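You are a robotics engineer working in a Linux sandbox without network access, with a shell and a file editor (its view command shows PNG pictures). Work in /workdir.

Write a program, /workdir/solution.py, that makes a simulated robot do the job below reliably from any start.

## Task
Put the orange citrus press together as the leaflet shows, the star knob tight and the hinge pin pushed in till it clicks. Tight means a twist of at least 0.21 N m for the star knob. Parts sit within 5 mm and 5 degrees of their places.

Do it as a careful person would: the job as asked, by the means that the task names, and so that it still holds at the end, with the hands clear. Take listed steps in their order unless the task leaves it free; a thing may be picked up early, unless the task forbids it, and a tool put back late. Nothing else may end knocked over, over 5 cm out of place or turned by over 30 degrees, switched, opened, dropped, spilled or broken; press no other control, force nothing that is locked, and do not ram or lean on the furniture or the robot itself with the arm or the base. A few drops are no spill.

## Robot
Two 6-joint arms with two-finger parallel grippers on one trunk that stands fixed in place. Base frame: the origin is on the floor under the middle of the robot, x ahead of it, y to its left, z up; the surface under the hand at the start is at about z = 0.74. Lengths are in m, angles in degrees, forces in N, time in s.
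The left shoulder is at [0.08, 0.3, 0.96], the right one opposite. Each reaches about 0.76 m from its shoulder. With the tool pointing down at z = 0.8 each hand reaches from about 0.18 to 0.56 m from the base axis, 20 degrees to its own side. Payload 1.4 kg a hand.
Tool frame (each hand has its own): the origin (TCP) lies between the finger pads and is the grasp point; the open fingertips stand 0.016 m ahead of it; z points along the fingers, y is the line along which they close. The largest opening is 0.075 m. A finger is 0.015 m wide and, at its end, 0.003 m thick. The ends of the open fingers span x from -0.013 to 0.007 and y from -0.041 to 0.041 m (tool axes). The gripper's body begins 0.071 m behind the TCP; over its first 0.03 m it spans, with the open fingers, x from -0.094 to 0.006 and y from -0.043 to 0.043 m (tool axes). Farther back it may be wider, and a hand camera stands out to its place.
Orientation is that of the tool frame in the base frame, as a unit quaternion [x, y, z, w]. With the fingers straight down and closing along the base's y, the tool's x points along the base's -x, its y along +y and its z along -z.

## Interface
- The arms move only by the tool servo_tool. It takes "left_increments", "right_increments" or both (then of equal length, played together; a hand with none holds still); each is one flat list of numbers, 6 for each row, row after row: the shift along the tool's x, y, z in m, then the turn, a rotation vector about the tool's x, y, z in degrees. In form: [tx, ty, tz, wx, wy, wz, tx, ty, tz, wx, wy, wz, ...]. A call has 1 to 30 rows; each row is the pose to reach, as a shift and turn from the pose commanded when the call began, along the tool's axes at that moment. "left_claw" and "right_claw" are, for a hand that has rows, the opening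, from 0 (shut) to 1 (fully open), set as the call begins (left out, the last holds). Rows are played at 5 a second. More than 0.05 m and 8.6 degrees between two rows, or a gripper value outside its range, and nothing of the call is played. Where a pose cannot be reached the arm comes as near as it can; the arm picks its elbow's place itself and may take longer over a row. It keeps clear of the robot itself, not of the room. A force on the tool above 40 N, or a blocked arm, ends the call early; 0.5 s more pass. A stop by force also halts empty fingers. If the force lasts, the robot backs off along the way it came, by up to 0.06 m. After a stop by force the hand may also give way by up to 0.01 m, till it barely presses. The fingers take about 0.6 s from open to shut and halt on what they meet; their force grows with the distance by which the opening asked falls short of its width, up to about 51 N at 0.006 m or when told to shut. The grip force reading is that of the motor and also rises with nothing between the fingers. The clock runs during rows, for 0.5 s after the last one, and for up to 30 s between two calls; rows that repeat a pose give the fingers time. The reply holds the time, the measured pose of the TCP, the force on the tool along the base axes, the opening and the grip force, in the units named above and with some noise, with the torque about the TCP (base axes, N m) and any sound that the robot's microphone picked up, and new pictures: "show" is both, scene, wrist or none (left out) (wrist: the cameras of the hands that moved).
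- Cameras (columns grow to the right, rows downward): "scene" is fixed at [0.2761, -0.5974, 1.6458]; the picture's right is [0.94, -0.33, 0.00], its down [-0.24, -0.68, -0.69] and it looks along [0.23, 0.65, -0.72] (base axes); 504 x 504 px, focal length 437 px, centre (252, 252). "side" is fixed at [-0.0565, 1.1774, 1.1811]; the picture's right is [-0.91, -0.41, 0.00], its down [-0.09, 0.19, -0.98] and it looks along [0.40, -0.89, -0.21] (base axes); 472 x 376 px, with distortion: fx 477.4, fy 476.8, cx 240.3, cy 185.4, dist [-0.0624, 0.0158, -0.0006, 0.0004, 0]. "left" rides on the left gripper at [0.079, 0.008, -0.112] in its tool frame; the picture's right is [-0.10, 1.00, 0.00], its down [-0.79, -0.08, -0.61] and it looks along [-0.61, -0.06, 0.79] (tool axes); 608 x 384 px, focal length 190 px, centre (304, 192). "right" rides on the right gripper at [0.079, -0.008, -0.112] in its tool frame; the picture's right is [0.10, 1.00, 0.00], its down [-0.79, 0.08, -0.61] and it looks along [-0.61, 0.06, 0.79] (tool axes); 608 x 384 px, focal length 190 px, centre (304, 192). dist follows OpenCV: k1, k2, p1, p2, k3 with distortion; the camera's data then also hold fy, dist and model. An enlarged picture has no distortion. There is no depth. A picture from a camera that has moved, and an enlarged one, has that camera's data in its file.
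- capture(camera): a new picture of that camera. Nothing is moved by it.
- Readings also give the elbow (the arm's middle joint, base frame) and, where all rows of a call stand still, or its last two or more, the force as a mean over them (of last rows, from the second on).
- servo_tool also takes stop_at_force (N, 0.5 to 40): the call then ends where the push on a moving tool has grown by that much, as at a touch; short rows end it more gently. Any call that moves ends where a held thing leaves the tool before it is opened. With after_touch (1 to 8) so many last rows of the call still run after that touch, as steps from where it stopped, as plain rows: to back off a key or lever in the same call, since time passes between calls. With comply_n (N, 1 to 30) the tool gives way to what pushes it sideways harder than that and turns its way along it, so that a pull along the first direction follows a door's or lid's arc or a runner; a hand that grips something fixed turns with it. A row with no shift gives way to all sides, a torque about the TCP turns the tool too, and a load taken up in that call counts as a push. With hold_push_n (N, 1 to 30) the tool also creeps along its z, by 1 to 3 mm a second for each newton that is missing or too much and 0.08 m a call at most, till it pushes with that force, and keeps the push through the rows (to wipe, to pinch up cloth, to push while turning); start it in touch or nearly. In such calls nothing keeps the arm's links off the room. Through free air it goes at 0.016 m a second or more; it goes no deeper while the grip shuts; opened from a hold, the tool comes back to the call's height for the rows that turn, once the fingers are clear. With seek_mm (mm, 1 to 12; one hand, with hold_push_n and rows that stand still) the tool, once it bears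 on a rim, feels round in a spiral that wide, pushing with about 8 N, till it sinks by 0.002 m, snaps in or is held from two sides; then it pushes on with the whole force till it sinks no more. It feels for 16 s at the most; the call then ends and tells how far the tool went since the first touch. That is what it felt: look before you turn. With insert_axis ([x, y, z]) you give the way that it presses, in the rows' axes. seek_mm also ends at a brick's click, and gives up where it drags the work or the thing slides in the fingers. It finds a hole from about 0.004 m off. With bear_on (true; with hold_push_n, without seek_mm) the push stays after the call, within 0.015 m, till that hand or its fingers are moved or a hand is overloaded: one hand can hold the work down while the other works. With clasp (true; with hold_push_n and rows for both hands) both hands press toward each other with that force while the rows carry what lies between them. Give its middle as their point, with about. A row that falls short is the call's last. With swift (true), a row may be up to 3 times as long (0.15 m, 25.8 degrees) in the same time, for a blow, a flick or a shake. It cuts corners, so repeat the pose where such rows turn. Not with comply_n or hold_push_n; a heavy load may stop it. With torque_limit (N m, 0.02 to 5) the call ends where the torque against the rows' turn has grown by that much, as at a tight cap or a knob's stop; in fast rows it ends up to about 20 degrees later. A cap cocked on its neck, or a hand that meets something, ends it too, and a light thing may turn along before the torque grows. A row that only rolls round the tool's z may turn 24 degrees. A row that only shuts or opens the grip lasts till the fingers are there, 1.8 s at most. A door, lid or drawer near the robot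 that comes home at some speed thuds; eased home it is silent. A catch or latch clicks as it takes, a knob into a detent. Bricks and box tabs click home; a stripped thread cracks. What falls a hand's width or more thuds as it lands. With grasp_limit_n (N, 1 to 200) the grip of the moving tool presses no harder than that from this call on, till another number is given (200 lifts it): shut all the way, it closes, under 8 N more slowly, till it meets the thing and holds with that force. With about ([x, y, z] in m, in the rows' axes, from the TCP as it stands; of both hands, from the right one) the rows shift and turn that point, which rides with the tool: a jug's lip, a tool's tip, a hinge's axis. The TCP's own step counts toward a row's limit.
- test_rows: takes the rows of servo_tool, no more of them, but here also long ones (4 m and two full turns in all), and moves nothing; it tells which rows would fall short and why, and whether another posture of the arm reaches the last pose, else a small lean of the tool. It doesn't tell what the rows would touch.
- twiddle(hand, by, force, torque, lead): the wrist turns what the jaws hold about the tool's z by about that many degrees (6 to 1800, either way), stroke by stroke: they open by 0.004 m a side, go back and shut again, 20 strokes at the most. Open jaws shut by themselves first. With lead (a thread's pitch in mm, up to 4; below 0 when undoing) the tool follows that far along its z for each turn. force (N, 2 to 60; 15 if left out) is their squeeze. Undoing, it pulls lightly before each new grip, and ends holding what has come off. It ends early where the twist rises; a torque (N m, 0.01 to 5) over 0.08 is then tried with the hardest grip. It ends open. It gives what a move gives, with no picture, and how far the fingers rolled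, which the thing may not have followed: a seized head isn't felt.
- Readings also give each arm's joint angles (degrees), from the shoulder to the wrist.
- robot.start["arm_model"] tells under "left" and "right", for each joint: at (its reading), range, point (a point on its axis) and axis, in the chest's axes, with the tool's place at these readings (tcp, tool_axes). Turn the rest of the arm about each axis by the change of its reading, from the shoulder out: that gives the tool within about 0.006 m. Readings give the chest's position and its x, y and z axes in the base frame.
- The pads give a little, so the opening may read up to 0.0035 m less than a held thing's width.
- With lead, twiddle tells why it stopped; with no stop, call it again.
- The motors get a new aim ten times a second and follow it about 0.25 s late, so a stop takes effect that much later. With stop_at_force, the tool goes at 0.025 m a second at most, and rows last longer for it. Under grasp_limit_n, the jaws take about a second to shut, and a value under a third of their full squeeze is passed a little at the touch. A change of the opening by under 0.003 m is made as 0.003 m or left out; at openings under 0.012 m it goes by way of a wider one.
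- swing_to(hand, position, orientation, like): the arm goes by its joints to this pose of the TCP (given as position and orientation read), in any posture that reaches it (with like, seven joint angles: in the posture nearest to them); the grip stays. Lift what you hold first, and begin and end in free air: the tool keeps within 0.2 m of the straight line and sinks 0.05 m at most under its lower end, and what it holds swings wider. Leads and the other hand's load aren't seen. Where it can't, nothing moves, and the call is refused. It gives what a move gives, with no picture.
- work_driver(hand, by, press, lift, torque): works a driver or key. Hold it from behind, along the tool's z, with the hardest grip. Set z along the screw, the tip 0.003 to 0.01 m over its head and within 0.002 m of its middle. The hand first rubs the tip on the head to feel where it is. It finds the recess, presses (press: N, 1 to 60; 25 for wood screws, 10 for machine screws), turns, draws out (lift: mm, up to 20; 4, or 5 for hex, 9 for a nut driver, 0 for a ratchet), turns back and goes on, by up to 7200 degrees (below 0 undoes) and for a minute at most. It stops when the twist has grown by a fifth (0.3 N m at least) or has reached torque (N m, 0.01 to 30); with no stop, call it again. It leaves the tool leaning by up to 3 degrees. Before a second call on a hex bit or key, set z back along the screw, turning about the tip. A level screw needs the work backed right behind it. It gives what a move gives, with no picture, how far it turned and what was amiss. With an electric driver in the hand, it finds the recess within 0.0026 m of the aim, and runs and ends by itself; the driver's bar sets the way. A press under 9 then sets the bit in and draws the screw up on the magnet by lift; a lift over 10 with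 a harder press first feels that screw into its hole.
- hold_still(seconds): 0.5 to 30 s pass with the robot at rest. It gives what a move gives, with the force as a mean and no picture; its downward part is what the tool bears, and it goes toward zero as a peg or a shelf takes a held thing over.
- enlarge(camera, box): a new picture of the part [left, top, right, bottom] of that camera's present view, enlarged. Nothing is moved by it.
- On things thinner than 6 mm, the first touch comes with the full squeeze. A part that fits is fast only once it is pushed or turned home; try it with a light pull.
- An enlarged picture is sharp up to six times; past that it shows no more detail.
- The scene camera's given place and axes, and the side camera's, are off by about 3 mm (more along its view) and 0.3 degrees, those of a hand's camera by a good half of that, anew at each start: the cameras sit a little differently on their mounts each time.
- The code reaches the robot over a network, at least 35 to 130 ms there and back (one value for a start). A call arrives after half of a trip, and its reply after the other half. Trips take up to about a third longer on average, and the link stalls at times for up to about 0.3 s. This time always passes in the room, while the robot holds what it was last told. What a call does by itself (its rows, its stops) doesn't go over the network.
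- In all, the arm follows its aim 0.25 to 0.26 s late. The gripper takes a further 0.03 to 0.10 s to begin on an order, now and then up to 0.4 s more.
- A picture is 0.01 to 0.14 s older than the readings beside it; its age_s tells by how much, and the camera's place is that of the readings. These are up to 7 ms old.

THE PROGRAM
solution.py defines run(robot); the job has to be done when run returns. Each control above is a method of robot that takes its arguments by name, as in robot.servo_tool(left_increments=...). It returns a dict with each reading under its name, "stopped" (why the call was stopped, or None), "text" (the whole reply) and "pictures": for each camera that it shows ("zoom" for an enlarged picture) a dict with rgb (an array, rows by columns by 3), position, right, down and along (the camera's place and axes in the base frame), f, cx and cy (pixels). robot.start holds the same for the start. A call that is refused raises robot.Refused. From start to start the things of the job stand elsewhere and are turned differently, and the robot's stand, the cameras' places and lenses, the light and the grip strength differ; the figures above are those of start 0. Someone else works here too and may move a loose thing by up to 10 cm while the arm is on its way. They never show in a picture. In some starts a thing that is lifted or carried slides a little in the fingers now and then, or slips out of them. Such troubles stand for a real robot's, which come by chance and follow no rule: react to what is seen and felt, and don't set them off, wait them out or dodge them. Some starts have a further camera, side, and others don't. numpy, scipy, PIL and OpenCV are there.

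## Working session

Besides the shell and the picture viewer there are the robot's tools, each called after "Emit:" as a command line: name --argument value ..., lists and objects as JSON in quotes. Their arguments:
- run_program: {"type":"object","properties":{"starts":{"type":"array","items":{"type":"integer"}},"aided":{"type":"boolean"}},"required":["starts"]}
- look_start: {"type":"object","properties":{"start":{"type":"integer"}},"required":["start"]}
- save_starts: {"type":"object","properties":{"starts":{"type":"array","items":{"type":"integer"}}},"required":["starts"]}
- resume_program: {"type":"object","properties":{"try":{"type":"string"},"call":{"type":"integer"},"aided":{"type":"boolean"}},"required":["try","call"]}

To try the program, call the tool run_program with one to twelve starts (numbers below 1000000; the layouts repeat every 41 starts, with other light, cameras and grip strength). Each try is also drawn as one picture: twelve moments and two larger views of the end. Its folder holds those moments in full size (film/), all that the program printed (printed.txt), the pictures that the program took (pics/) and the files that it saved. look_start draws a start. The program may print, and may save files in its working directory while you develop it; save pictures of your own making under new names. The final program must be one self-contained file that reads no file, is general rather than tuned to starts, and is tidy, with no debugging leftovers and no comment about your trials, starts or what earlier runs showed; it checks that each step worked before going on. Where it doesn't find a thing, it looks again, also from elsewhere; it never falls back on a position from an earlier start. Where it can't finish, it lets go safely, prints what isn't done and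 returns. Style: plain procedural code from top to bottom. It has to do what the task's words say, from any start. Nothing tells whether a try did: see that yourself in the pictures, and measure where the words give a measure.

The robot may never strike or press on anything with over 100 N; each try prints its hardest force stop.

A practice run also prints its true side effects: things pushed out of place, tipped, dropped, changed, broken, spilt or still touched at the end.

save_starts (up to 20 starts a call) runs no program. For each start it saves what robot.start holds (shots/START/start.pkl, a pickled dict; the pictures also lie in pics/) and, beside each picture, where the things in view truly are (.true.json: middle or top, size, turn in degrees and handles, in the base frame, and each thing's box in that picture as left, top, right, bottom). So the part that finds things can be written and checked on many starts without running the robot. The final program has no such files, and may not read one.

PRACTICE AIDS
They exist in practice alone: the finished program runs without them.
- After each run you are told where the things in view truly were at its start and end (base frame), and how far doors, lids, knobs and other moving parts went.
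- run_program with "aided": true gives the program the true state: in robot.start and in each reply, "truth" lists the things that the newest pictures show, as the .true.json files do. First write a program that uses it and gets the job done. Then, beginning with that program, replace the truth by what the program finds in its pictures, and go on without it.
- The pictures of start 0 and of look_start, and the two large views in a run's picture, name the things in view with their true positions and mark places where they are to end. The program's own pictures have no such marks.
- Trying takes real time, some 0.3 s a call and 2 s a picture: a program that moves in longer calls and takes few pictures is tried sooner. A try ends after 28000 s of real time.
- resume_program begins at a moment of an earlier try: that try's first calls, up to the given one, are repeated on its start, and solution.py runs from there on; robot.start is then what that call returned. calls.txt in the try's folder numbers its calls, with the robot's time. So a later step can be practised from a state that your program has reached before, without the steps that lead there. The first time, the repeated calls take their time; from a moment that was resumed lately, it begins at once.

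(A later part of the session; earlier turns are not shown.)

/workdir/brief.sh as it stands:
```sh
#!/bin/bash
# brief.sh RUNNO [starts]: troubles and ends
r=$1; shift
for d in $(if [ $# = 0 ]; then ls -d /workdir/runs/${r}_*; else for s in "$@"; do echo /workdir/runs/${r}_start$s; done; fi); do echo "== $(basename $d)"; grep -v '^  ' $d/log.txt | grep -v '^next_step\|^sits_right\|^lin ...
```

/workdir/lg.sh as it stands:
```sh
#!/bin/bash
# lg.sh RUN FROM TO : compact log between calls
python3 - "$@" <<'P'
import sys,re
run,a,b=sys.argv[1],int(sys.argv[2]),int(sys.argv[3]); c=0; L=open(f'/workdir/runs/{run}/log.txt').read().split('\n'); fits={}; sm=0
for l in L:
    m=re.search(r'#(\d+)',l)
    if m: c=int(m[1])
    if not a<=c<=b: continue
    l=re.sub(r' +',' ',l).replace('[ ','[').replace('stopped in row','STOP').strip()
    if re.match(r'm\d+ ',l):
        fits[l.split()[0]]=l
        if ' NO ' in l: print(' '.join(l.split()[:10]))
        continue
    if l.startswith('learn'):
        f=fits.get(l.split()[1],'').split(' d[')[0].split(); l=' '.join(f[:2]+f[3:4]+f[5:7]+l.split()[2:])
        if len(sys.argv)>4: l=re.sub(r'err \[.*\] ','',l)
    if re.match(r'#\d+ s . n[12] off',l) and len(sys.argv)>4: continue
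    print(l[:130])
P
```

Emit:
run_program --starts '[310,351,318,359,299,321,322,292,301,311,315,323]'

```text
start 310: the program ran to its end; ended at 991 s after 561 calls; force stops 0; side effects: none; picture: runs/035_start310/film.png
truly, at the start (base frame, m): citrus press stand middle [0.397, 0.166, 0.85], turned -88.0 degrees; ring arm middle [0.336, -0.063, 0.767], turned -91.0 degrees; juice funnel middle [0.47, -0.256, 0.774], turned 115.0 degrees; reamer cone middle [0.238, -0.292, 0.769], turned -79.0 degrees; fork head middle [0.242, -0.001, 0.767], turned -91.0 degrees; press lever middle [0.483, -0.065, 0.786], turned -90.0 degrees; star knob middle [0.17, -0.174, 0.754], turned 95.0 degrees; hinge pin middle [0.236, -0.088, 0.759], turned -91.0 degrees; parts board middle [0.35, -0.135, 0.744], turned -91.0 degrees; dried pineapple packet middle [0.25, 0.305, 0.753], turned -82.0 degrees; candied ginger tin middle [0.36, 0.308, 0.753], turned -105.0 degrees; vent cap middle [0.37, -0.375, 0.75], turned -90.0 degrees; berry bar middle [0.465, 0.3, 0.75], turned -96.0 degrees; filler cap middle [0.23, 0.39, 0.749], turned -90.0 degrees; chard marker middle [0.315, 0.425, 0.775], turned -90.0 degrees; lamp post middle [0.481, 0.398, 0.835], turned -90.0 degrees
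truly, at the end (base frame, m): citrus press stand middle [0.351, 0.166, 0.85], turned -1.0 degrees; ring arm middle [0.351, 0.166, 0.87], turned -1.0 degrees; juice funnel middle [0.378, 0.165, 0.857], turned -173.0 degrees; reamer cone middle [0.378, 0.166, 0.887], turned 73.0 degrees; fork head middle [0.305, 0.167, 0.93], turned -1.0 degrees; press lever middle [0.412, 0.163, 0.906], turned -2.0 degrees; star knob middle [0.293, 0.167, 0.959], turned 131.0 degrees; hinge pin middle [0.323, 0.159, 0.933], turned -1.0 degrees; level float middle [0.225, 0.465, 0.781], turned -90.0 degrees; filler cap middle [0.23, 0.39, 0.749], turned -90.0 degrees; dried pineapple packet middle [0.25, 0.305, 0.753], turned -82.0 degrees; drying tray middle [0.272, -0.54, 0.756], turned -90.0 degrees; chard marker middle [0.315, 0.425, 0.775], turned -90.0 degrees; garden deck middle [0.245, 0.7, 0.751], turned -90.0 degrees

start 351: the program ran to its end; ended at 830 s after 534 calls; force stops 0; side effects: none; picture: runs/035_start351/film.png
truly, at the start (base frame, m): citrus press stand middle [0.397, 0.166, 0.85], turned -88.0 degrees; ring arm middle [0.336, -0.063, 0.767], turned -91.0 degrees; juice funnel middle [0.47, -0.256, 0.774], turned 115.0 degrees; reamer cone middle [0.238, -0.292, 0.769], turned -79.0 degrees; fork head middle [0.242, -0.001, 0.767], turned -91.0 degrees; press lever middle [0.483, -0.065, 0.786], turned -90.0 degrees; star knob middle [0.17, -0.174, 0.754], turned 95.0 degrees; hinge pin middle [0.236, -0.088, 0.759], turned -91.0 degrees; candied ginger tin middle [0.36, 0.308, 0.753], turned -105.0 degrees; dried pineapple packet middle [0.25, 0.305, 0.753], turned -82.0 degrees; parts board middle [0.35, -0.135, 0.744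], turned -91.0 degrees; berry bar middle [0.465, 0.3, 0.75], turned -96.0 degrees; lamp post middle [0.481, 0.398, 0.835], turned -90.0 degrees; filler cap middle [0.23, 0.39, 0.749], turned -90.0 degrees; chard marker middle [0.315, 0.425, 0.775], turned -90.0 degrees; kale marker middle [0.365, 0.425, 0.775], turned -90.0 degrees
truly, at the end (base frame, m): citrus press stand middle [0.353, 0.168, 0.85], turned 0.0 degrees; ring arm middle [0.353, 0.168, 0.87], turned 0.0 degrees; juice funnel middle [0.378, 0.168, 0.857], turned -171.0 degrees; reamer cone middle [0.379, 0.167, 0.887], turned 28.0 degrees; fork head middle [0.307, 0.168, 0.93], turned 0.0 degrees; press lever middle [0.414, 0.167, 0.906], turned 0.0 degrees; star knob middle [0.295, 0.168, 0.959], turned 153.0 degrees; hinge pin middle [0.325, 0.161, 0.933], turned 0.0 degrees; level float middle [0.225, 0.465, 0.781], turned -90.0 degrees; filler cap middle [0.23, 0.39, 0.749], turned -90.0 degrees; drying tray middle [0.272, -0.54, 0.756], turned -90.0 degrees; dried pineapple packet middle [0.25, 0.305, 0.753], turned -82.0 degrees; chard marker middle [0.315, 0.425, 0.775], turned -90.0 degrees; garden deck middle [0.245, 0.7, 0.751], turned -90.0 degrees

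start 318: the program ran to its end; ended at 860 s after 521 calls; force stops 0; side effects: none; picture: runs/035_start318/film.png
truly, at the start (base frame, m): citrus press stand middle [0.473, 0.238, 0.85], turned 9.0 degrees; ring arm middle [0.484, -0.034, 0.767], turned -88.0 degrees; juice funnel middle [0.662, -0.256, 0.769], turned 6.0 degrees; reamer cone middle [0.408, -0.22, 0.769], turned 24.0 degrees; fork head middle [0.385, 0.052, 0.767], turned -87.0 degrees; press lever middle [0.644, 0.012, 0.786], turned 85.0 degrees; star knob middle [0.448, 0.14, 0.751], turned -122.0 degrees; hinge pin middle [0.384, -0.036, 0.759], turned -87.0 degrees; dried pineapple packet middle [0.4, 0.355, 0.753], turned -82.0 degrees; drying tray middle [0.422, -0.49, 0.756], turned -90.0 degrees; filler cap middle [0.38, 0.44, 0.749], turned -90.0 degrees; candied ginger tin middle [0.51, 0.358, 0.753], turned -105.0 degrees; chard marker middle [0.465, 0.475, 0.775], turned -90.0 degrees; vent cap middle [0.52, -0.325, 0.75], turned -90.0 degrees; level float middle [0.375, 0.515, 0.781], turned -90.0 degrees; kale marker middle [0.515, 0.475, 0.775], turned -90.0 degrees
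truly, at the end (base frame, m): citrus press stand middle [0.394, 0.234, 0.85], turned 1.0 degrees; ring arm middle [0.394, 0.235, 0.87], turned 1.0 degrees; juice funnel middle [0.421, 0.235, 0.857], turned 53.0 degrees; reamer cone middle [0.423, 0.234, 0.887], turned 62.0 degrees; fork head middle [0.348, 0.234, 0.93], turned 1.0 degrees; press lever middle [0.455, 0.236, 0.906], turned 1.0 degrees; star knob middle [0.336, 0.233, 0.959], turned 48.0 degrees; hinge pin middle [0.366, 0.226, 0.933], turned 1.0 degrees

start 359: the program ran to its end; ended at 893 s after 580 calls; force stops 0; side effects: none; picture: runs/035_start359/film.png
truly, at the start (base frame, m): citrus press stand middle [0.473, 0.238, 0.85], turned 9.0 degrees; ring arm middle [0.484, -0.034, 0.767], turned -88.0 degrees; juice funnel middle [0.662, -0.256, 0.769], turned 6.0 degrees; reamer cone middle [0.408, -0.22, 0.769], turned 24.0 degrees; fork head middle [0.384, 0.052, 0.767], turned -87.0 degrees; press lever middle [0.644, 0.012, 0.786], turned 85.0 degrees; star knob middle [0.448, 0.14, 0.751], turned -122.0 degrees; hinge pin middle [0.384, -0.036, 0.759], turned -87.0 degrees; dried pineapple packet middle [0.4, 0.355, 0.753], turned -82.0 degrees; drying tray middle [0.422, -0.49, 0.756], turned -90.0 degrees; filler cap middle [0.38, 0.44, 0.749], turned -90.0 degrees; candied ginger tin middle [0.51, 0.358, 0.753], turned -105.0 degrees; vent cap middle [0.52, -0.325, 0.75], turned -90.0 degrees; chard marker middle [0.465, 0.475, 0.775], turned -90.0 degrees; level float middle [0.375, 0.515, 0.781], turned -90.0 degrees; kale marker middle [0.515, 0.475, 0.775], turned -90.0 degrees
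truly, at the end (base frame, m): citrus press stand middle [0.394, 0.235, 0.85], turned -1.0 degrees; ring arm middle [0.395, 0.234, 0.87], turned -1.0 degrees; juice funnel middle [0.421, 0.232, 0.857], turned 54.0 degrees; reamer cone middle [0.422, 0.232, 0.887], turned 135.0 degrees; fork head middle [0.349, 0.236, 0.93], turned -1.0 degrees; press lever middle [0.456, 0.234, 0.906], turned -1.0 degrees; star knob middle [0.336, 0.236, 0.959], turned 69.0 degrees; hinge pin middle [0.367, 0.228, 0.933], turned -1.0 degrees

start 299: the program ran to its end; ended at 977 s after 701 calls; force stops 0; side effects: none; picture: runs/035_start299/film.png
truly, at the start (base frame, m): citrus press stand middle [0.467, 0.256, 0.85], turned -93.0 degrees; ring arm middle [0.492, 0.031, 0.767], turned -92.0 degrees; juice funnel middle [0.644, -0.188, 0.774], turned 155.0 degrees; reamer cone middle [0.502, -0.142, 0.769], turned -90.0 degrees; fork head middle [0.4, 0.096, 0.767], turned -92.0 degrees; press lever middle [0.607, 0.01, 0.786], turned -92.0 degrees; star knob middle [0.319, -0.134, 0.754], turned -84.0 degrees; hinge pin middle [0.391, 0.008, 0.759], turned -92.0 degrees; parts board middle [0.504, -0.041, 0.744], turned -92.0 degrees; dried pineapple packet middle [0.4, 0.405, 0.753], turned -82.0 degrees; vent cap middle [0.52, -0.275, 0.75], turned -90.0 degrees; candied ginger tin middle [0.51, 0.408, 0.753], turned -105.0 degrees; filler cap middle [0.38, 0.49, 0.749], turned -90.0 degrees
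truly, at the end (base frame, m): citrus press stand middle [0.407, 0.258, 0.85], turned -1.0 degrees; ring arm middle [0.408, 0.258, 0.87], turned -1.0 degrees; juice funnel middle [0.435, 0.257, 0.857], turned -146.0 degrees; reamer cone middle [0.437, 0.257, 0.887], turned -61.0 degrees; fork head middle [0.362, 0.259, 0.93], turned -1.0 degrees; press lever middle [0.469, 0.256, 0.906], turned -1.0 degrees; star knob middle [0.349, 0.259, 0.959], turned -122.0 degrees; hinge pin middle [0.379, 0.251, 0.933], turned -1.0 degrees

start 321: the program ran to its end; ended at 928 s after 571 calls; force stops 0; side effects: none; picture: runs/035_start321/film.png
truly, at the start (base frame, m): citrus press stand middle [0.404, 0.216, 0.85], turned -149.0 degrees; ring arm middle [0.432, -0.008, 0.767], turned -89.0 degrees; juice funnel middle [0.539, -0.198, 0.774], turned -89.0 degrees; reamer cone middle [0.32, -0.222, 0.769], turned -77.0 degrees; fork head middle [0.336, 0.052, 0.767], turned -89.0 degrees; press lever middle [0.622, -0.016, 0.775], turned -98.0 degrees; star knob middle [0.285, -0.139, 0.754], turned 43.0 degrees; hinge pin middle [0.332, -0.035, 0.759], turned -89.0 degrees; parts board middle [0.448, -0.079, 0.744], turned -89.0 degrees; dried pineapple packet middle [0.35, 0.355, 0.753], turned -82.0 degrees; vent cap middle [0.47, -0.325, 0.75], turned -90.0 degrees; candied ginger tin middle [0.46, 0.358, 0.753], turned -105.0 degrees; filler cap middle [0.33, 0.44, 0.749], turned -90.0 degrees; chard marker middle [0.415, 0.475, 0.775], turned -90.0 degrees; berry bar middle [0.565, 0.35, 0.75], turned -96.0 degrees; kale marker middle [0.465, 0.475, 0.775], turned -90.0 degrees
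truly, at the end (base frame, m): citrus press stand middle [0.353, 0.215, 0.85], turned -1.0 degrees; ring arm middle [0.354, 0.215, 0.87], turned -1.0 degrees; juice funnel middle [0.38, 0.216, 0.857], turned -36.0 degrees; reamer cone middle [0.382, 0.216, 0.887], turned -32.0 degrees; fork head middle [0.308, 0.216, 0.93], turned -1.0 degrees; press lever middle [0.415, 0.215, 0.906], turned -1.0 degrees; star knob middle [0.295, 0.216, 0.959], turned -79.0 degrees; hinge pin middle [0.325, 0.208, 0.933], turned -1.0 degrees

start 322: the program ran to its end; ended at 791 s after 510 calls; force stops 0; side effects: none; picture: runs/035_start322/film.png
truly, at the start (base frame, m): citrus press stand middle [0.365, 0.186, 0.85], turned 171.0 degrees; ring arm middle [0.329, -0.082, 0.767], turned -88.0 degrees; juice funnel middle [0.522, -0.257, 0.769], turned -61.0 degrees; reamer cone middle [0.319, -0.244, 0.769], turned -88.0 degrees; fork head middle [0.233, -0.023, 0.767], turned -88.0 degrees; press lever middle [0.495, -0.015, 0.786], turned -80.0 degrees; star knob middle [0.183, -0.289, 0.754], turned 96.0 degrees; hinge pin middle [0.23, -0.111, 0.759], turned -88.0 degrees; parts board middle [0.346, -0.153, 0.744], turned -88.0 degrees; vent cap middle [0.37, -0.375, 0.75], turned -90.0 degrees; dried pineapple packet middle [0.25, 0.305, 0.753], turned -82.0 degrees; candied ginger tin middle [0.36, 0.308, 0.753], turned -105.0 degrees; berry bar middle [0.465, 0.3, 0.75], turned -96.0 degrees; filler cap middle [0.23, 0.39, 0.749], turned -90.0 degrees; chard marker middle [0.315, 0.425, 0.775], turned -90.0 degrees; lamp post middle [0.481, 0.398, 0.835], turned -90.0 degrees
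truly, at the end (base frame, m): citrus press stand middle [0.31, 0.159, 0.85], turned 0.0 degrees; ring arm middle [0.31, 0.159, 0.87], turned 0.0 degrees; juice funnel middle [0.336, 0.159, 0.857], turned -2.0 degrees; reamer cone middle [0.337, 0.16, 0.887], turned -105.0 degrees; fork head middle [0.264, 0.158, 0.93], turned 0.0 degrees; press lever middle [0.371, 0.158, 0.906], turned 0.0 degrees; star knob middle [0.252, 0.158, 0.959], turned 152.0 degrees; hinge pin middle [0.282, 0.151, 0.933], turned 1.0 degrees; level float middle [0.225, 0.465, 0.781], turned -90.0 degrees; filler cap middle [0.23, 0.39, 0.749], turned -90.0 degrees; dried pineapple packet middle [0.25, 0.305, 0.753], turned -82.0 degrees; drying tray middle [0.272, -0.54, 0.756], turned -90.0 degrees; chard marker middle [0.315, 0.425, 0.775], turned -90.0 degrees; garden deck middle [0.245, 0.7, 0.751], turned -90.0 degrees

start 292: the program ran to its end; ended at 669 s after 466 calls; force stops 0; side effects: none; picture: runs/035_start292/film.png
truly, at the start (base frame, m): citrus press stand middle [0.369, 0.261, 0.85], turned 98.0 degrees; ring arm middle [0.327, 0.026, 0.767], turned -91.0 degrees; juice funnel middle [0.513, -0.209, 0.769], turned -75.0 degrees; reamer cone middle [0.285, -0.173, 0.769], turned 112.0 degrees; fork head middle [0.234, 0.09, 0.767], turned -91.0 degrees; press lever middle [0.478, 0.028, 0.786], turned 71.0 degrees; star knob middle [0.197, -0.092, 0.76], turned 73.0 degrees; hinge pin middle [0.227, 0.002, 0.759], turned -91.0 degrees; parts board middle [0.341, -0.046, 0.744], turned -91.0 degrees; vent cap middle [0.37, -0.275, 0.75], turned -90.0 degrees; dried pineapple packet middle [0.25, 0.405, 0.753], turned -82.0 degrees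; candied ginger tin middle [0.36, 0.408, 0.753], turned -105.0 degrees; berry bar middle [0.465, 0.4, 0.75], turned -96.0 degrees; filler cap middle [0.23, 0.49, 0.749], turned -90.0 degrees; lamp post middle [0.481, 0.498, 0.835], turned -90.0 degrees; chard marker middle [0.315, 0.525, 0.775], turned -90.0 degrees
truly, at the end (base frame, m): citrus press stand middle [0.339, 0.257, 0.85], turned -2.0 degrees; ring arm middle [0.339, 0.257, 0.87], turned -2.0 degrees; juice funnel middle [0.365, 0.257, 0.857], turned -28.0 degrees; reamer cone middle [0.366, 0.257, 0.887], turned 133.0 degrees; fork head middle [0.293, 0.258, 0.93], turned -2.0 degrees; press lever middle [0.4, 0.254, 0.906], turned -2.0 degrees; star knob middle [0.281, 0.259, 0.959], turned 170.0 degrees; hinge pin middle [0.311, 0.25, 0.933], turned -2.0 degrees; filler cap middle [0.23, 0.49, 0.749], turned -90.0 degrees; level float middle [0.225, 0.565, 0.781], turned -90.0 degrees; dried pineapple packet middle [0.25, 0.405, 0.753], turned -82.0 degrees; drying tray middle [0.272, -0.44, 0.756], turned -90.0 degrees; chard marker middle [0.315, 0.525, 0.775], turned -90.0 degrees

start 301: the program ran to its end; ended at 687 s after 495 calls; force stops 0; side effects: none; picture: runs/035_start301/film.png
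truly, at the start (base frame, m): citrus press stand middle [0.288, 0.218, 0.85], turned 157.0 degrees; ring arm middle [0.319, -0.021, 0.767], turned -91.0 degrees; juice funnel middle [0.474, -0.205, 0.774], turned 87.0 degrees; reamer cone middle [0.246, -0.215, 0.769], turned -158.0 degrees; fork head middle [0.225, 0.043, 0.767], turned -91.0 degrees; press lever middle [0.433, -0.039, 0.786], turned -91.0 degrees; star knob middle [0.217, -0.089, 0.76], turned -167.0 degrees; hinge pin middle [0.218, -0.044, 0.759], turned -91.0 degrees; parts board middle [0.332, -0.092, 0.744], turned -91.0 degrees; dried pineapple packet middle [0.25, 0.355, 0.753], turned -82.0 degrees; candied ginger tin middle [0.36, 0.358, 0.753], turned -105.0 degrees; vent cap middle [0.37, -0.325, 0.75], turned -90.0 degrees; berry bar middle [0.465, 0.35, 0.75], turned -96.0 degrees; filler cap middle [0.23, 0.44, 0.749], turned -90.0 degrees; lamp post middle [0.481, 0.448, 0.835], turned -90.0 degrees; chard marker middle [0.315, 0.475, 0.775], turned -90.0 degrees
truly, at the end (base frame, m): citrus press stand middle [0.353, 0.202, 0.85], turned 1.0 degrees; ring arm middle [0.353, 0.202, 0.87], turned 1.0 degrees; juice funnel middle [0.38, 0.202, 0.857], turned 145.0 degrees; reamer cone middle [0.382, 0.202, 0.887], turned -133.0 degrees; fork head middle [0.307, 0.202, 0.93], turned 1.0 degrees; press lever middle [0.414, 0.203, 0.906], turned 1.0 degrees; star knob middle [0.295, 0.201, 0.959], turned -81.0 degrees; hinge pin middle [0.325, 0.194, 0.933], turned 1.0 degrees; level float middle [0.225, 0.515, 0.781], turned -90.0 degrees; filler cap middle [0.23, 0.44, 0.749], turned -90.0 degrees; drying tray middle [0.272, -0.49, 0.756], turned -90.0 degrees; dried pineapple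 packet middle [0.25, 0.355, 0.753], turned -82.0 degrees; chard marker middle [0.315, 0.475, 0.775], turned -90.0 degrees

start 311: the program ran to its end; ended at 891 s after 636 calls; force stops 0; side effects: none; picture: runs/035_start311/film.png
truly, at the start (base frame, m): citrus press stand middle [0.322, 0.164, 0.85], turned 103.0 degrees; ring arm middle [0.338, -0.077, 0.767], turned 91.0 degrees; juice funnel middle [0.513, -0.278, 0.774], turned -151.0 degrees; reamer cone middle [0.334, -0.287, 0.769], turned 7.0 degrees; fork head middle [0.248, -0.023, 0.767], turned -88.0 degrees; press lever middle [0.511, -0.023, 0.786], turned -91.0 degrees; star knob middle [0.222, -0.243, 0.76], turned -166.0 degrees; hinge pin middle [0.246, -0.111, 0.759], turned -88.0 degrees; parts board middle [0.363, -0.152, 0.744], turned -88.0 degrees; vent cap middle [0.37, -0.375, 0.75], turned -90.0 degrees; dried pineapple packet middle [0.25, 0.305, 0.753], turned -82.0 degrees; candied ginger tin middle [0.36, 0.308, 0.753], turned -105.0 degrees; berry bar middle [0.465, 0.3, 0.75], turned -96.0 degrees; filler cap middle [0.23, 0.39, 0.749], turned -90.0 degrees; chard marker middle [0.315, 0.425, 0.775], turned -90.0 degrees; lamp post middle [0.481, 0.398, 0.835], turned -90.0 degrees
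truly, at the end (base frame, m): citrus press stand middle [0.322, 0.15, 0.85], turned 0.0 degrees; ring arm middle [0.322, 0.151, 0.87], turned 0.0 degrees; juice funnel middle [0.349, 0.152, 0.857], turned 12.0 degrees; reamer cone middle [0.35, 0.153, 0.887], turned -15.0 degrees; fork head middle [0.276, 0.15, 0.93], turned 0.0 degrees; press lever middle [0.383, 0.151, 0.906], turned 1.0 degrees; star knob middle [0.264, 0.15, 0.959], turned 30.0 degrees; hinge pin middle [0.294, 0.143, 0.933], turned 0.0 degrees; level float middle [0.225, 0.465, 0.781], turned -90.0 degrees; filler cap middle [0.23, 0.39, 0.749], turned -90.0 degrees; drying tray middle [0.272, -0.54, 0.756], turned -90.0 degrees; dried pineapple packet middle [0.25, 0.305, 0.753], turned -82.0 degrees; chard marker middle [0.315, 0.425, 0.775], turned -90.0 degrees; garden deck middle [0.245, 0.7, 0.751], turned -90.0 degrees

start 315: the program ran to its end; ended at 1018 s after 604 calls; force stops 0; side effects: none; picture: runs/035_start315/film.png
truly, at the start (base frame, m): citrus press stand middle [0.531, 0.226, 0.85], turned -15.0 degrees; ring arm middle [0.48, -0.017, 0.767], turned -88.0 degrees; juice funnel middle [0.674, -0.213, 0.769], turned -119.0 degrees; reamer cone middle [0.412, -0.249, 0.769], turned -179.0 degrees; fork head middle [0.383, 0.042, 0.767], turned -88.0 degrees; press lever middle [0.649, -0.013, 0.785], turned 117.0 degrees; star knob middle [0.49, -0.254, 0.76], turned -42.0 degrees; hinge pin middle [0.381, -0.046, 0.759], turned -88.0 degrees; drying tray middle [0.422, -0.49, 0.756], turned -90.0 degrees; dried pineapple packet middle [0.4, 0.355, 0.753], turned -82.0 degrees; candied ginger tin middle [0.51, 0.358, 0.753], turned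 -105.0 degrees; filler cap middle [0.38, 0.44, 0.749], turned -90.0 degrees; parts board middle [0.497, -0.087, 0.744], turned -88.0 degrees; vent cap middle [0.52, -0.325, 0.75], turned -90.0 degrees; chard marker middle [0.465, 0.475, 0.775], turned -90.0 degrees; dryer lid middle [0.418, -0.76, 0.758], turned -90.0 degrees
truly, at the end (base frame, m): citrus press stand middle [0.399, 0.225, 0.85], turned 1.0 degrees; ring arm middle [0.4, 0.225, 0.87], turned 1.0 degrees; juice funnel middle [0.427, 0.226, 0.857], turned -10.0 degrees; reamer cone middle [0.429, 0.227, 0.887], turned -73.0 degrees; fork head middle [0.354, 0.224, 0.93], turned 1.0 degrees; press lever middle [0.461, 0.226, 0.906], turned 2.0 degrees; star knob middle [0.341, 0.224, 0.959], turned 169.0 degrees; hinge pin middle [0.372, 0.217, 0.933], turned 1.0 degrees

start 323: the program ran to its end; ended at 793 s after 532 calls; force stops 0; side effects: none; picture: runs/035_start323/film.png
truly, at the start (base frame, m): citrus press stand middle [0.521, 0.213, 0.85], turned 44.0 degrees; ring arm middle [0.517, -0.025, 0.767], turned -93.0 degrees; juice funnel middle [0.684, -0.285, 0.769], turned 50.0 degrees; reamer cone middle [0.409, -0.238, 0.769], turned 31.0 degrees; fork head middle [0.426, 0.042, 0.767], turned -93.0 degrees; press lever middle [0.631, -0.047, 0.786], turned -93.0 degrees; star knob middle [0.515, -0.15, 0.76], turned -83.0 degrees; hinge pin middle [0.416, -0.045, 0.759], turned -93.0 degrees; parts board middle [0.528, -0.097, 0.744], turned -93.0 degrees; dried pineapple packet middle [0.4, 0.355, 0.753], turned -82.0 degrees; vent cap middle [0.52, -0.325, 0.75], turned -90.0 degrees; candied ginger tin middle [0.51, 0.358, 0.753], turned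 -105.0 degrees; filler cap middle [0.38, 0.44, 0.749], turned -90.0 degrees; drying tray middle [0.422, -0.49, 0.756], turned -90.0 degrees; chard marker middle [0.465, 0.475, 0.775], turned -90.0 degrees
truly, at the end (base frame, m): citrus press stand middle [0.402, 0.219, 0.85], turned 0.0 degrees; ring arm middle [0.403, 0.219, 0.87], turned 0.0 degrees; juice funnel middle [0.43, 0.221, 0.857], turned 164.0 degrees; reamer cone middle [0.431, 0.221, 0.887], turned 151.0 degrees; fork head middle [0.357, 0.219, 0.93], turned 0.0 degrees; press lever middle [0.464, 0.22, 0.906], turned 0.0 degrees; star knob middle [0.344, 0.219, 0.959], turned 110.0 degrees; hinge pin middle [0.374, 0.212, 0.933], turned 0.0 degrees
```

```bash
cd /workdir; cp -r src backup/src_035; ./brief.sh 035; cat runs/035_*/printed.txt
```

```text
== 035_start292
(l stand 10)23 (l ring 4)70 (r funnel 55)108 ~ (l cone 25)163 (l head 10)194 (l knob 0)223 s s screw_down(left)269 tight345 (l lever 0)356 s (r pin 0)389 v402 (l pin 0)410 push_through(l pin)437 click_pin()448 straighten_lever()463 END calls 466 sim 669s fast ['knob', 'lever', 'pin'] real 1516s cpu 76s fitted ['ring', 'funnel', 'cone', 'head', 'knob', 'lever', 'pin'] 

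== 035_start299
(l stand 0)27 (l ring 30)70 (r funnel 55)107 ~ ~ (l cone 40)233 (l head 10)268 v278 (l head 30)287 (l knob 70)324 v338 (l knob 0)348 s screw_down(left)379 tight461 (r lever 61)472 v485 (l lever 20)494 s (l pin 0)531 v543 (l pin 10)552 push_through(l pin)572 s push_through(l pin)615 s push_through(l pin)646 click_pin()659 straighten_lever()677 END calls 701 sim 977s fast ['knob', 'lever', 'pin'] real 2207s cpu 123s fitted ['ring', 'funnel', 'cone', 'head', 'knob', 'lever', 'pin'] 

== 035_start301
(l stand 10)22 (l stand 0)62 (l ring 4)97 !!left arm was stopped on its way look_below(left)110 (l ring 20)114 (r funnel 40)150 ~ (l cone 30)189 (l head 20)223 (l knob 0)251 s screw_down(left)280 tight356 (l lever 20)367 s (r pin 0)399 v412 (l pin 10)421 push_through(l pin)446 click_pin()467 straighten_lever()483 END calls 495 sim 687s fast ['knob', 'lever', 'pin'] real 1550s cpu 89s fitted ['ring', 'funnel', 'cone', 'head', 'knob', 'lever', 'pin'] 

== 035_start310
(l stand 10)26 (l ring 4)63 (r funnel 35)95 ~ (l cone 40)148 (l head 10)185 (r knob 120)237 !!star knob lost look_below(right)241 (r knob 120)259 v275 (r knob 60)283 !!star knob lies otherwise than it seemed look_below(right)290 (r knob 70)290 !!star knob lies otherwise than it seemed look_below(right)294 (r knob 70)294 v303 (l knob 0)311 s screw_down(left)340 tight419 (r lever 15)430 v442 (l lever 20)451 s (r pin 0)486 v495 (l pin 10)504 push_through(l pin)527 click_pin()540 straighten_lever()558 END calls 561 sim 990s fast ['knob', 'lever', 'pin'] real 2072s cpu 235s fitted ['ring', 'funnel', 'cone', 'head', 'knob', 'lever', 'pin'] 

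== 035_start311
(l stand 10)21 (l stand 0)50 (r ring 30)91 !!right arm was stopped on its way look_below(right)107 (r ring 30)116 put_aside(r ring)124 v124 (l ring 30)132 (r funnel 35)171 !!right arm was stopped on its way look_below(right)186 (r funnel 45)193 ~ ~ (r cone 30)273 ~ (l head 10)319 (r knob 0)354 v365 (l knob 0)374 s screw_down(left)407 tight486 (l lever 50)497 v508 (l lever 20)517 s (r pin 0)550 v561 (l pin 0)570 push_through(l pin)595 click_pin()606 straighten_lever()624 END calls 636 sim 891s fast ['knob', 'lever', 'pin'] real 2019s cpu 129s fitted ['ring', 'funnel', 'cone', 'head', 'knob', 'lever', 'pin'] 

== 035_start315
(l stand 20)21 (l ring 30)57 (r funnel 90)95 v112 (l funnel 20)121 ~ (r cone 50)166 (l head 0)203 (r knob 0)239 v250 (l knob 0)258 s s screw_down(left)301 tight380 (r lever 61)392 v404 (l lever 20)413 !!left arm was stopped on its way look_below(left)428 (l lever 10)432 !!left arm was stopped on its way look_below(left)447 (r lever 15)450 v463 (l lever 20)472 s s (l pin 0)523 v533 (l pin 10)542 push_through(l pin)564 click_pin()573 straighten_lever()592 END calls 604 sim 1018s fast ['knob', 'lever', 'pin'] real 2192s cpu 151s fitted ['ring', 'funnel', 'cone', 'head', 'knob', 'lever', 'pin'] 

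== 035_start318
(l stand 10)20 (l ring 30)51 (r funnel 65)86 ~ (l cone 40)144 (l head 0)172 (l knob 150)201 v211 !!star knob lost look_below(left)221 (r knob 130)223 !!star knob lost look_below(right)230 (r knob 140)232 v242 !!star knob lost look_below(right)253 (r knob 30)255 v265 (l knob 0)274 s screw_down(left)302 tight376 (l lever 45)387 v397 (l lever 20)405 s s (l pin 0)446 v458 (l pin 10)467 push_through(l pin)490 click_pin()499 straighten_lever()518 END calls 521 sim 860s fast ['knob', 'lever', 'pin'] real 1860s cpu 172s fitted ['ring', 'funnel', 'cone', 'head', 'knob', 'lever', 'pin'] 

== 035_start321
(l stand 10)24 (l stand 0)63 (l ring 4)104 !!ring arm lost look_below(left)108 (l ring 30)111 (r funnel 45)146 ~ (l cone 35)183 (l head 10)213 v223 (l head 30)232 (r knob 70)266 v277 (l knob 30)285 v299 (l knob 0)307 s screw_down(left)334 tight409 (r lever 47)421 v435 (l lever 20)443 s s (r pin 0)493 v503 (l pin 10)511 push_through(l pin)541 click_pin()550 straighten_lever()568 END calls 571 sim 928s fast ['knob', 'lever', 'pin'] real 1971s cpu 159s fitted ['ring', 'funnel', 'cone', 'head', 'knob', 'lever', 'pin'] 

== 035_start322
(l stand 10)19 (l stand 0)61 !!stand lost look_below(left)66 (l stand 0)71 (l ring 4)111 (r funnel 55)146 ~ (r cone 30)181 (l head 10)213 (r knob 120)249 v260 (l knob 40)268 v280 (l knob 0)288 s screw_down(left)314 tight389 (l lever 20)399 s (r pin 0)434 v446 (l pin 10)454 push_through(l pin)482 click_pin()491 straighten_lever()507 END calls 510 sim 791s fast ['knob', 'lever', 'pin'] real 1701s cpu 125s fitted ['ring', 'funnel', 'cone', 'head', 'knob', 'lever', 'pin'] 

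== 035_start323
(l stand 20)19 (l ring 30)58 (r funnel 90)95 v108 (l funnel 55)117 ~ (l cone 40)170 (l head 0)197 (r knob 0)230 v243 (l knob 0)252 s screw_down(left)283 tight368 (r lever 61)379 v391 (l lever 20)400 !!stand lost find_in_hand(l lever)435 s (l pin 10)462 v472 (l pin 10)481 push_through(l pin)502 click_pin()510 straighten_lever()529 END calls 532 sim 793s fast ['knob', 'lever', 'pin'] real 1769s cpu 118s fitted ['ring', 'funnel', 'cone', 'head', 'knob', 'lever', 'pin'] 

== 035_start351
(l stand 10)21 (l ring 4)61 (r funnel 35)99 ~ (l cone 40)159 (l head 10)197 (r knob 125)229 v247 !!star knob lost look_below(right)258 (r knob 40)260 v273 (l knob 0)281 s screw_down(left)310 tight389 (r lever 15)401 v413 (l lever 20)422 s (r pin 0)461 v471 (l pin 10)479 push_through(l pin)504 click_pin()512 straighten_lever()531 END calls 534 sim 830s fast ['knob', 'lever', 'pin'] real 1770s cpu 141s fitted ['ring', 'funnel', 'cone', 'head', 'knob', 'lever', 'pin'] 

== 035_start359
(l stand 10)26 (l ring 30)58 (r funnel 65)93 ~ (l cone 40)155 (l head 0)191 (l knob 150)226 v237 !!star knob lost look_below(left)247 (r knob 130)249 v260 (r knob 50)269 !!star knob lies otherwise than it seemed look_below(right)274 (r knob 60)274 v284 !!right arm was stopped on its way look_below(right)288 (l knob 0)291 s screw_down(left)323 tight397 (l lever 45)409 v420 (l lever 20)428 !!lever is not in the fingers as it was look_below(left)442 (l lever 20)448 s s (l pin 0)497 v509 (l pin 10)518 push_through(l pin)540 click_pin()550 straighten_lever()568 END calls 580 sim 893s fast ['knob', 'lever', 'pin'] real 1997s cpu 173s fitted ['ring', 'funnel', 'cone', 'head', 'knob', 'lever', 'pin'] 
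```

```bash
cd /workdir; for a in "301 102 110" "311 98 106" "311 178 185" "315 418 427" "315 438 446" "359 282 288" "359 434 441"; do set -- $a; echo "== $1"; ./lg.sh 035_start$1 $2 $3 | grep -v "^m.* NO\|^find" | cut -c1-150 | head -16; done
```

```text
== 301
#102 s l n6 16 off [0.5 -0.9 1.9] 0.5 F[0 0 1] tq0.00 w33.8
#103 s l n2 off [0. -0.4 0.1] 0.1 F[-1 4 0] tq-0.02 w33.8
#104 s l n3 on w=0 200 off [0. -0.3 0.3] 0.1 F[0 1 1] tq0.03 w13.0
#105 s l n1 on off [-0.2 -0.5 0. ] 0.1 F[-1 2 0] tq0.02 w13.0
#106 s l n5 off [0.3 -0.3 -1.1] 0.0 F[3 -3 -3] tq-0.01 w13.0
m121 #107 ring sc0.79 ev50
bring(left ring .) #107
#108 s l n14 off [-2.9 -57. -53.3] 25.0 F[0 -1 0] tq-0.02 w0.0 STOP 9 (left hand): the held thing left the tool; the commanded pos
TROUBLE the left arm was stopped on its way
recover() #108
#109 s l n3 on w=20 200 off [-0.1 0. -0.1] 0.0 F[1 0 0] tq0.02 w20.2
#110 s l n6 off [0.2 0.9 -1.2] 0.0 F[-2 1 -2] tq0.00 w20.2
look_below(left) #110
== 311
#98 s r n6 16 off [-0.6 -0.6 -0.1] 0.6 F[3 0 -1] tq0.04 w30.7
#99 s r n1 off [0.6 -0.2 1.2] 0.4 F[-3 -1 1] tq0.04 w30.7
#100 s r n1 off [0. -0.2 0.2] 0.3 F[-1 0 1] tq0.02 w30.7
#101 s r n3 on w=0 200 off [-0.4 0.1 -0.3] 0.3 F[3 1 3] tq0.03 w8.2
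#102 s r n1 on off [0. -0.1 -0.3] 0.0 F[1 0 6] tq0.06 w8.2
#103 s r n5 off [-1. -0.3 -2.7] 0.1 F[0 0 -3] tq0.04 w8.2
m106 #104 ring sc0.76 ev85
bring(right ring .) #104
#105 s r n14 off [15.3 -80.9 -115.3] 49.6 F[2 0 0] tq0.06 w0.0 STOP 4 (right hand): the held thing left the tool; the commanded po
TROUBLE the right arm was stopped on its way
recover() #105
#106 s r n3 on w=20 200 off [0. 0.2 0.1] 0.2 F[1 -1 0] tq0.00 w19.9
== 311
#178 s r n1 off [-1.5 0.9 -0.4] 0.4 F[-3 0 1] tq-0.01 w25.2
#179 s r n1 off [0.5 -0.3 0.1] 0.4 F[-1 0 1] tq0.02 w25.2
#180 s r n3 on w=0 200 off [1.1 -0. -0.7] 0.3 F[-2 -1 -1] tq0.00 w2.5
#181 s r n1 on off [0.9 -1.2 -0.2] 0.2 F[1 0 3] tq-0.03 w2.5
#182 s r n5 off [-1. -0.3 -1.6] 0.2 F[-1 0 -3] tq-0.08 w2.5
m172 #183 funnel sc0.38 ev33
bring(right funnel .) #183
#184 s r n19 off [99.9 -328.2 -76.2] 31.8 F[1 1 -3] tq0.04 w0.0 STOP 5 (right hand): the held thing left the tool; the commanded p
TROUBLE the right arm was stopped on its way
recover() #184
#185 s r n3 on w=20 200 off [-0.1 0.4 -0.5] 0.2 F[-1 1 0] tq0.00 w19.9
== 315
m305 #418 lever sc0.52 ev43
#419 s l n6 16 off [-0.7 -0.3 0.8] 0.4 F[1 0 1] tq-0.02 w30.8
#420 s l n1 off [-0.6 0.4 -1.2] 0.3 F[3 -1 0] tq0.01 w30.8
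#421 s l n1 off [0.3 -0.1 -0.4] 0.1 F[-2 1 0] tq0.02 w30.8
#422 s l n3 on w=0 200 off [0.3 -0.8 -0.8] 0.3 F[4 -1 0] tq0.01 w11.3
#423 s l n1 on off [0.4 0.4 -0.1] 0.1 F[4 -1 0] tq0.01 w11.3
#424 s l n5 off [-0.6 -0.6 -3.5] 0.2 F[0 0 -4] tq-0.04 w11.3
m307 #425 lever sc0.61 ev34
bring(left lever .) #425
#426 s l n25 off [-31.2 -70.2 -39.6] 58.1 F[1 -1 0] tq0.03 w0.0 STOP 14 (left hand): the held thing left the tool; the commanded p
TROUBLE the left arm was stopped on its way
recover() #426
#427 s l n3 on w=20 200 off [-0.1 -0.1 -0.1] 0.1 F[0 0 0] tq0.01 w20.0
== 315
#438 s l n2 off [0.7 -0.7 1.8] 0.3 F[-1 1 1] tq-0.02 w31.1
#439 s l n1 off [-0.1 -0.3 -1.3] 0.3 F[-3 2 0] tq-0.03 w31.1
#440 s l n1 off [0.5 0.1 -0.4] 0.3 F[1 -1 0] tq0.00 w31.1
#441 s l n3 on w=0 200 off [-0. -0.4 -0.4] 0.2 F[-1 1 0] tq-0.03 w11.3
#442 s l n1 on off [-0.6 -0.3 -0.2] 0.1 F[4 -2 2] tq0.02 w11.3
#443 s l n5 off [-0.5 0.8 -3.8] 0.4 F[0 0 -4] tq-0.02 w11.3
m319 #444 lever sc0.67 ev38
bring(left lever .) #444
#445 s l n16 off [-13.4 -102.8 -82.4] 59.3 F[1 0 -2] tq-0.03 w0.0 STOP 4 (left hand): the held thing left the tool; the commanded 
TROUBLE the left arm was stopped on its way
recover() #445
#446 s l n3 on w=20 200 off [0.2 0.4 -0.5] 0.1 F[1 0 1] tq0.00 w20.0
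== 359
#282 s r n1 on off [-0.2 1.1 0. ] 0.8 F[2 -1 1] tq0.00 w30.4
#283 s r n5 off [-0.9 0.2 -3.2] 0.5 F[0 0 -2] tq-0.01 w30.4
m274 #284 knob sc0.65 ev5
put_down(right knob . .) #284
#285 s r n16 off [-0.4 0.4 1.1] 0.5 F[3 1 0] tq-0.06 w30.4
#286 s r n15 on off [-0. -0.9 2.5] 0.6 F[-1 -2 1] tq0.01 w0.0 STOP 15 (right hand): the held thing left the tool; the commanded po
TROUBLE the right arm was stopped on its way
recover() #286
#287 s r n3 on w=20 200 off [0. -0.1 0.2] 0.1 F[-1 -1 1] tq-0.04 w19.9
#288 s r n6 off [0.8 0.1 -1.2] 0.1 F[-1 0 -3] tq0.07 w19.9
look_below(right) #288
== 359
m365 #434 lever sc0.61 ev58
#435 s l n6 16 off [0.7 0.1 4.1] 0.2 F[0 0 1] tq0.02 w30.1
#436 s l n2 off [-0.7 -0.4 0.4] 0.1 F[0 0 2] tq-0.01 w30.1
#437 s l n3 on w=0 200 off [-1.2 -0.7 0.3] 0.1 F[0 0 3] tq0.04 w11.2
#438 s l n1 on off [-0.5 -0.5 -0.1] 0.0 F[0 0 4] tq0.03 w11.2
#439 s l n5 off [0.5 -0.1 -4. ] 0.1 F[0 0 -2] tq0.02 w0.0 STOP 5 (left hand): the held thing left the tool; the commanded pose is 
TROUBLE the lever is not in the fingers as it was
recover() #440
#441 s l n3 on w=20 200 off [0.1 0.2 -0.4] 0.0 F[0 0 1] tq0.01 w19.9
```

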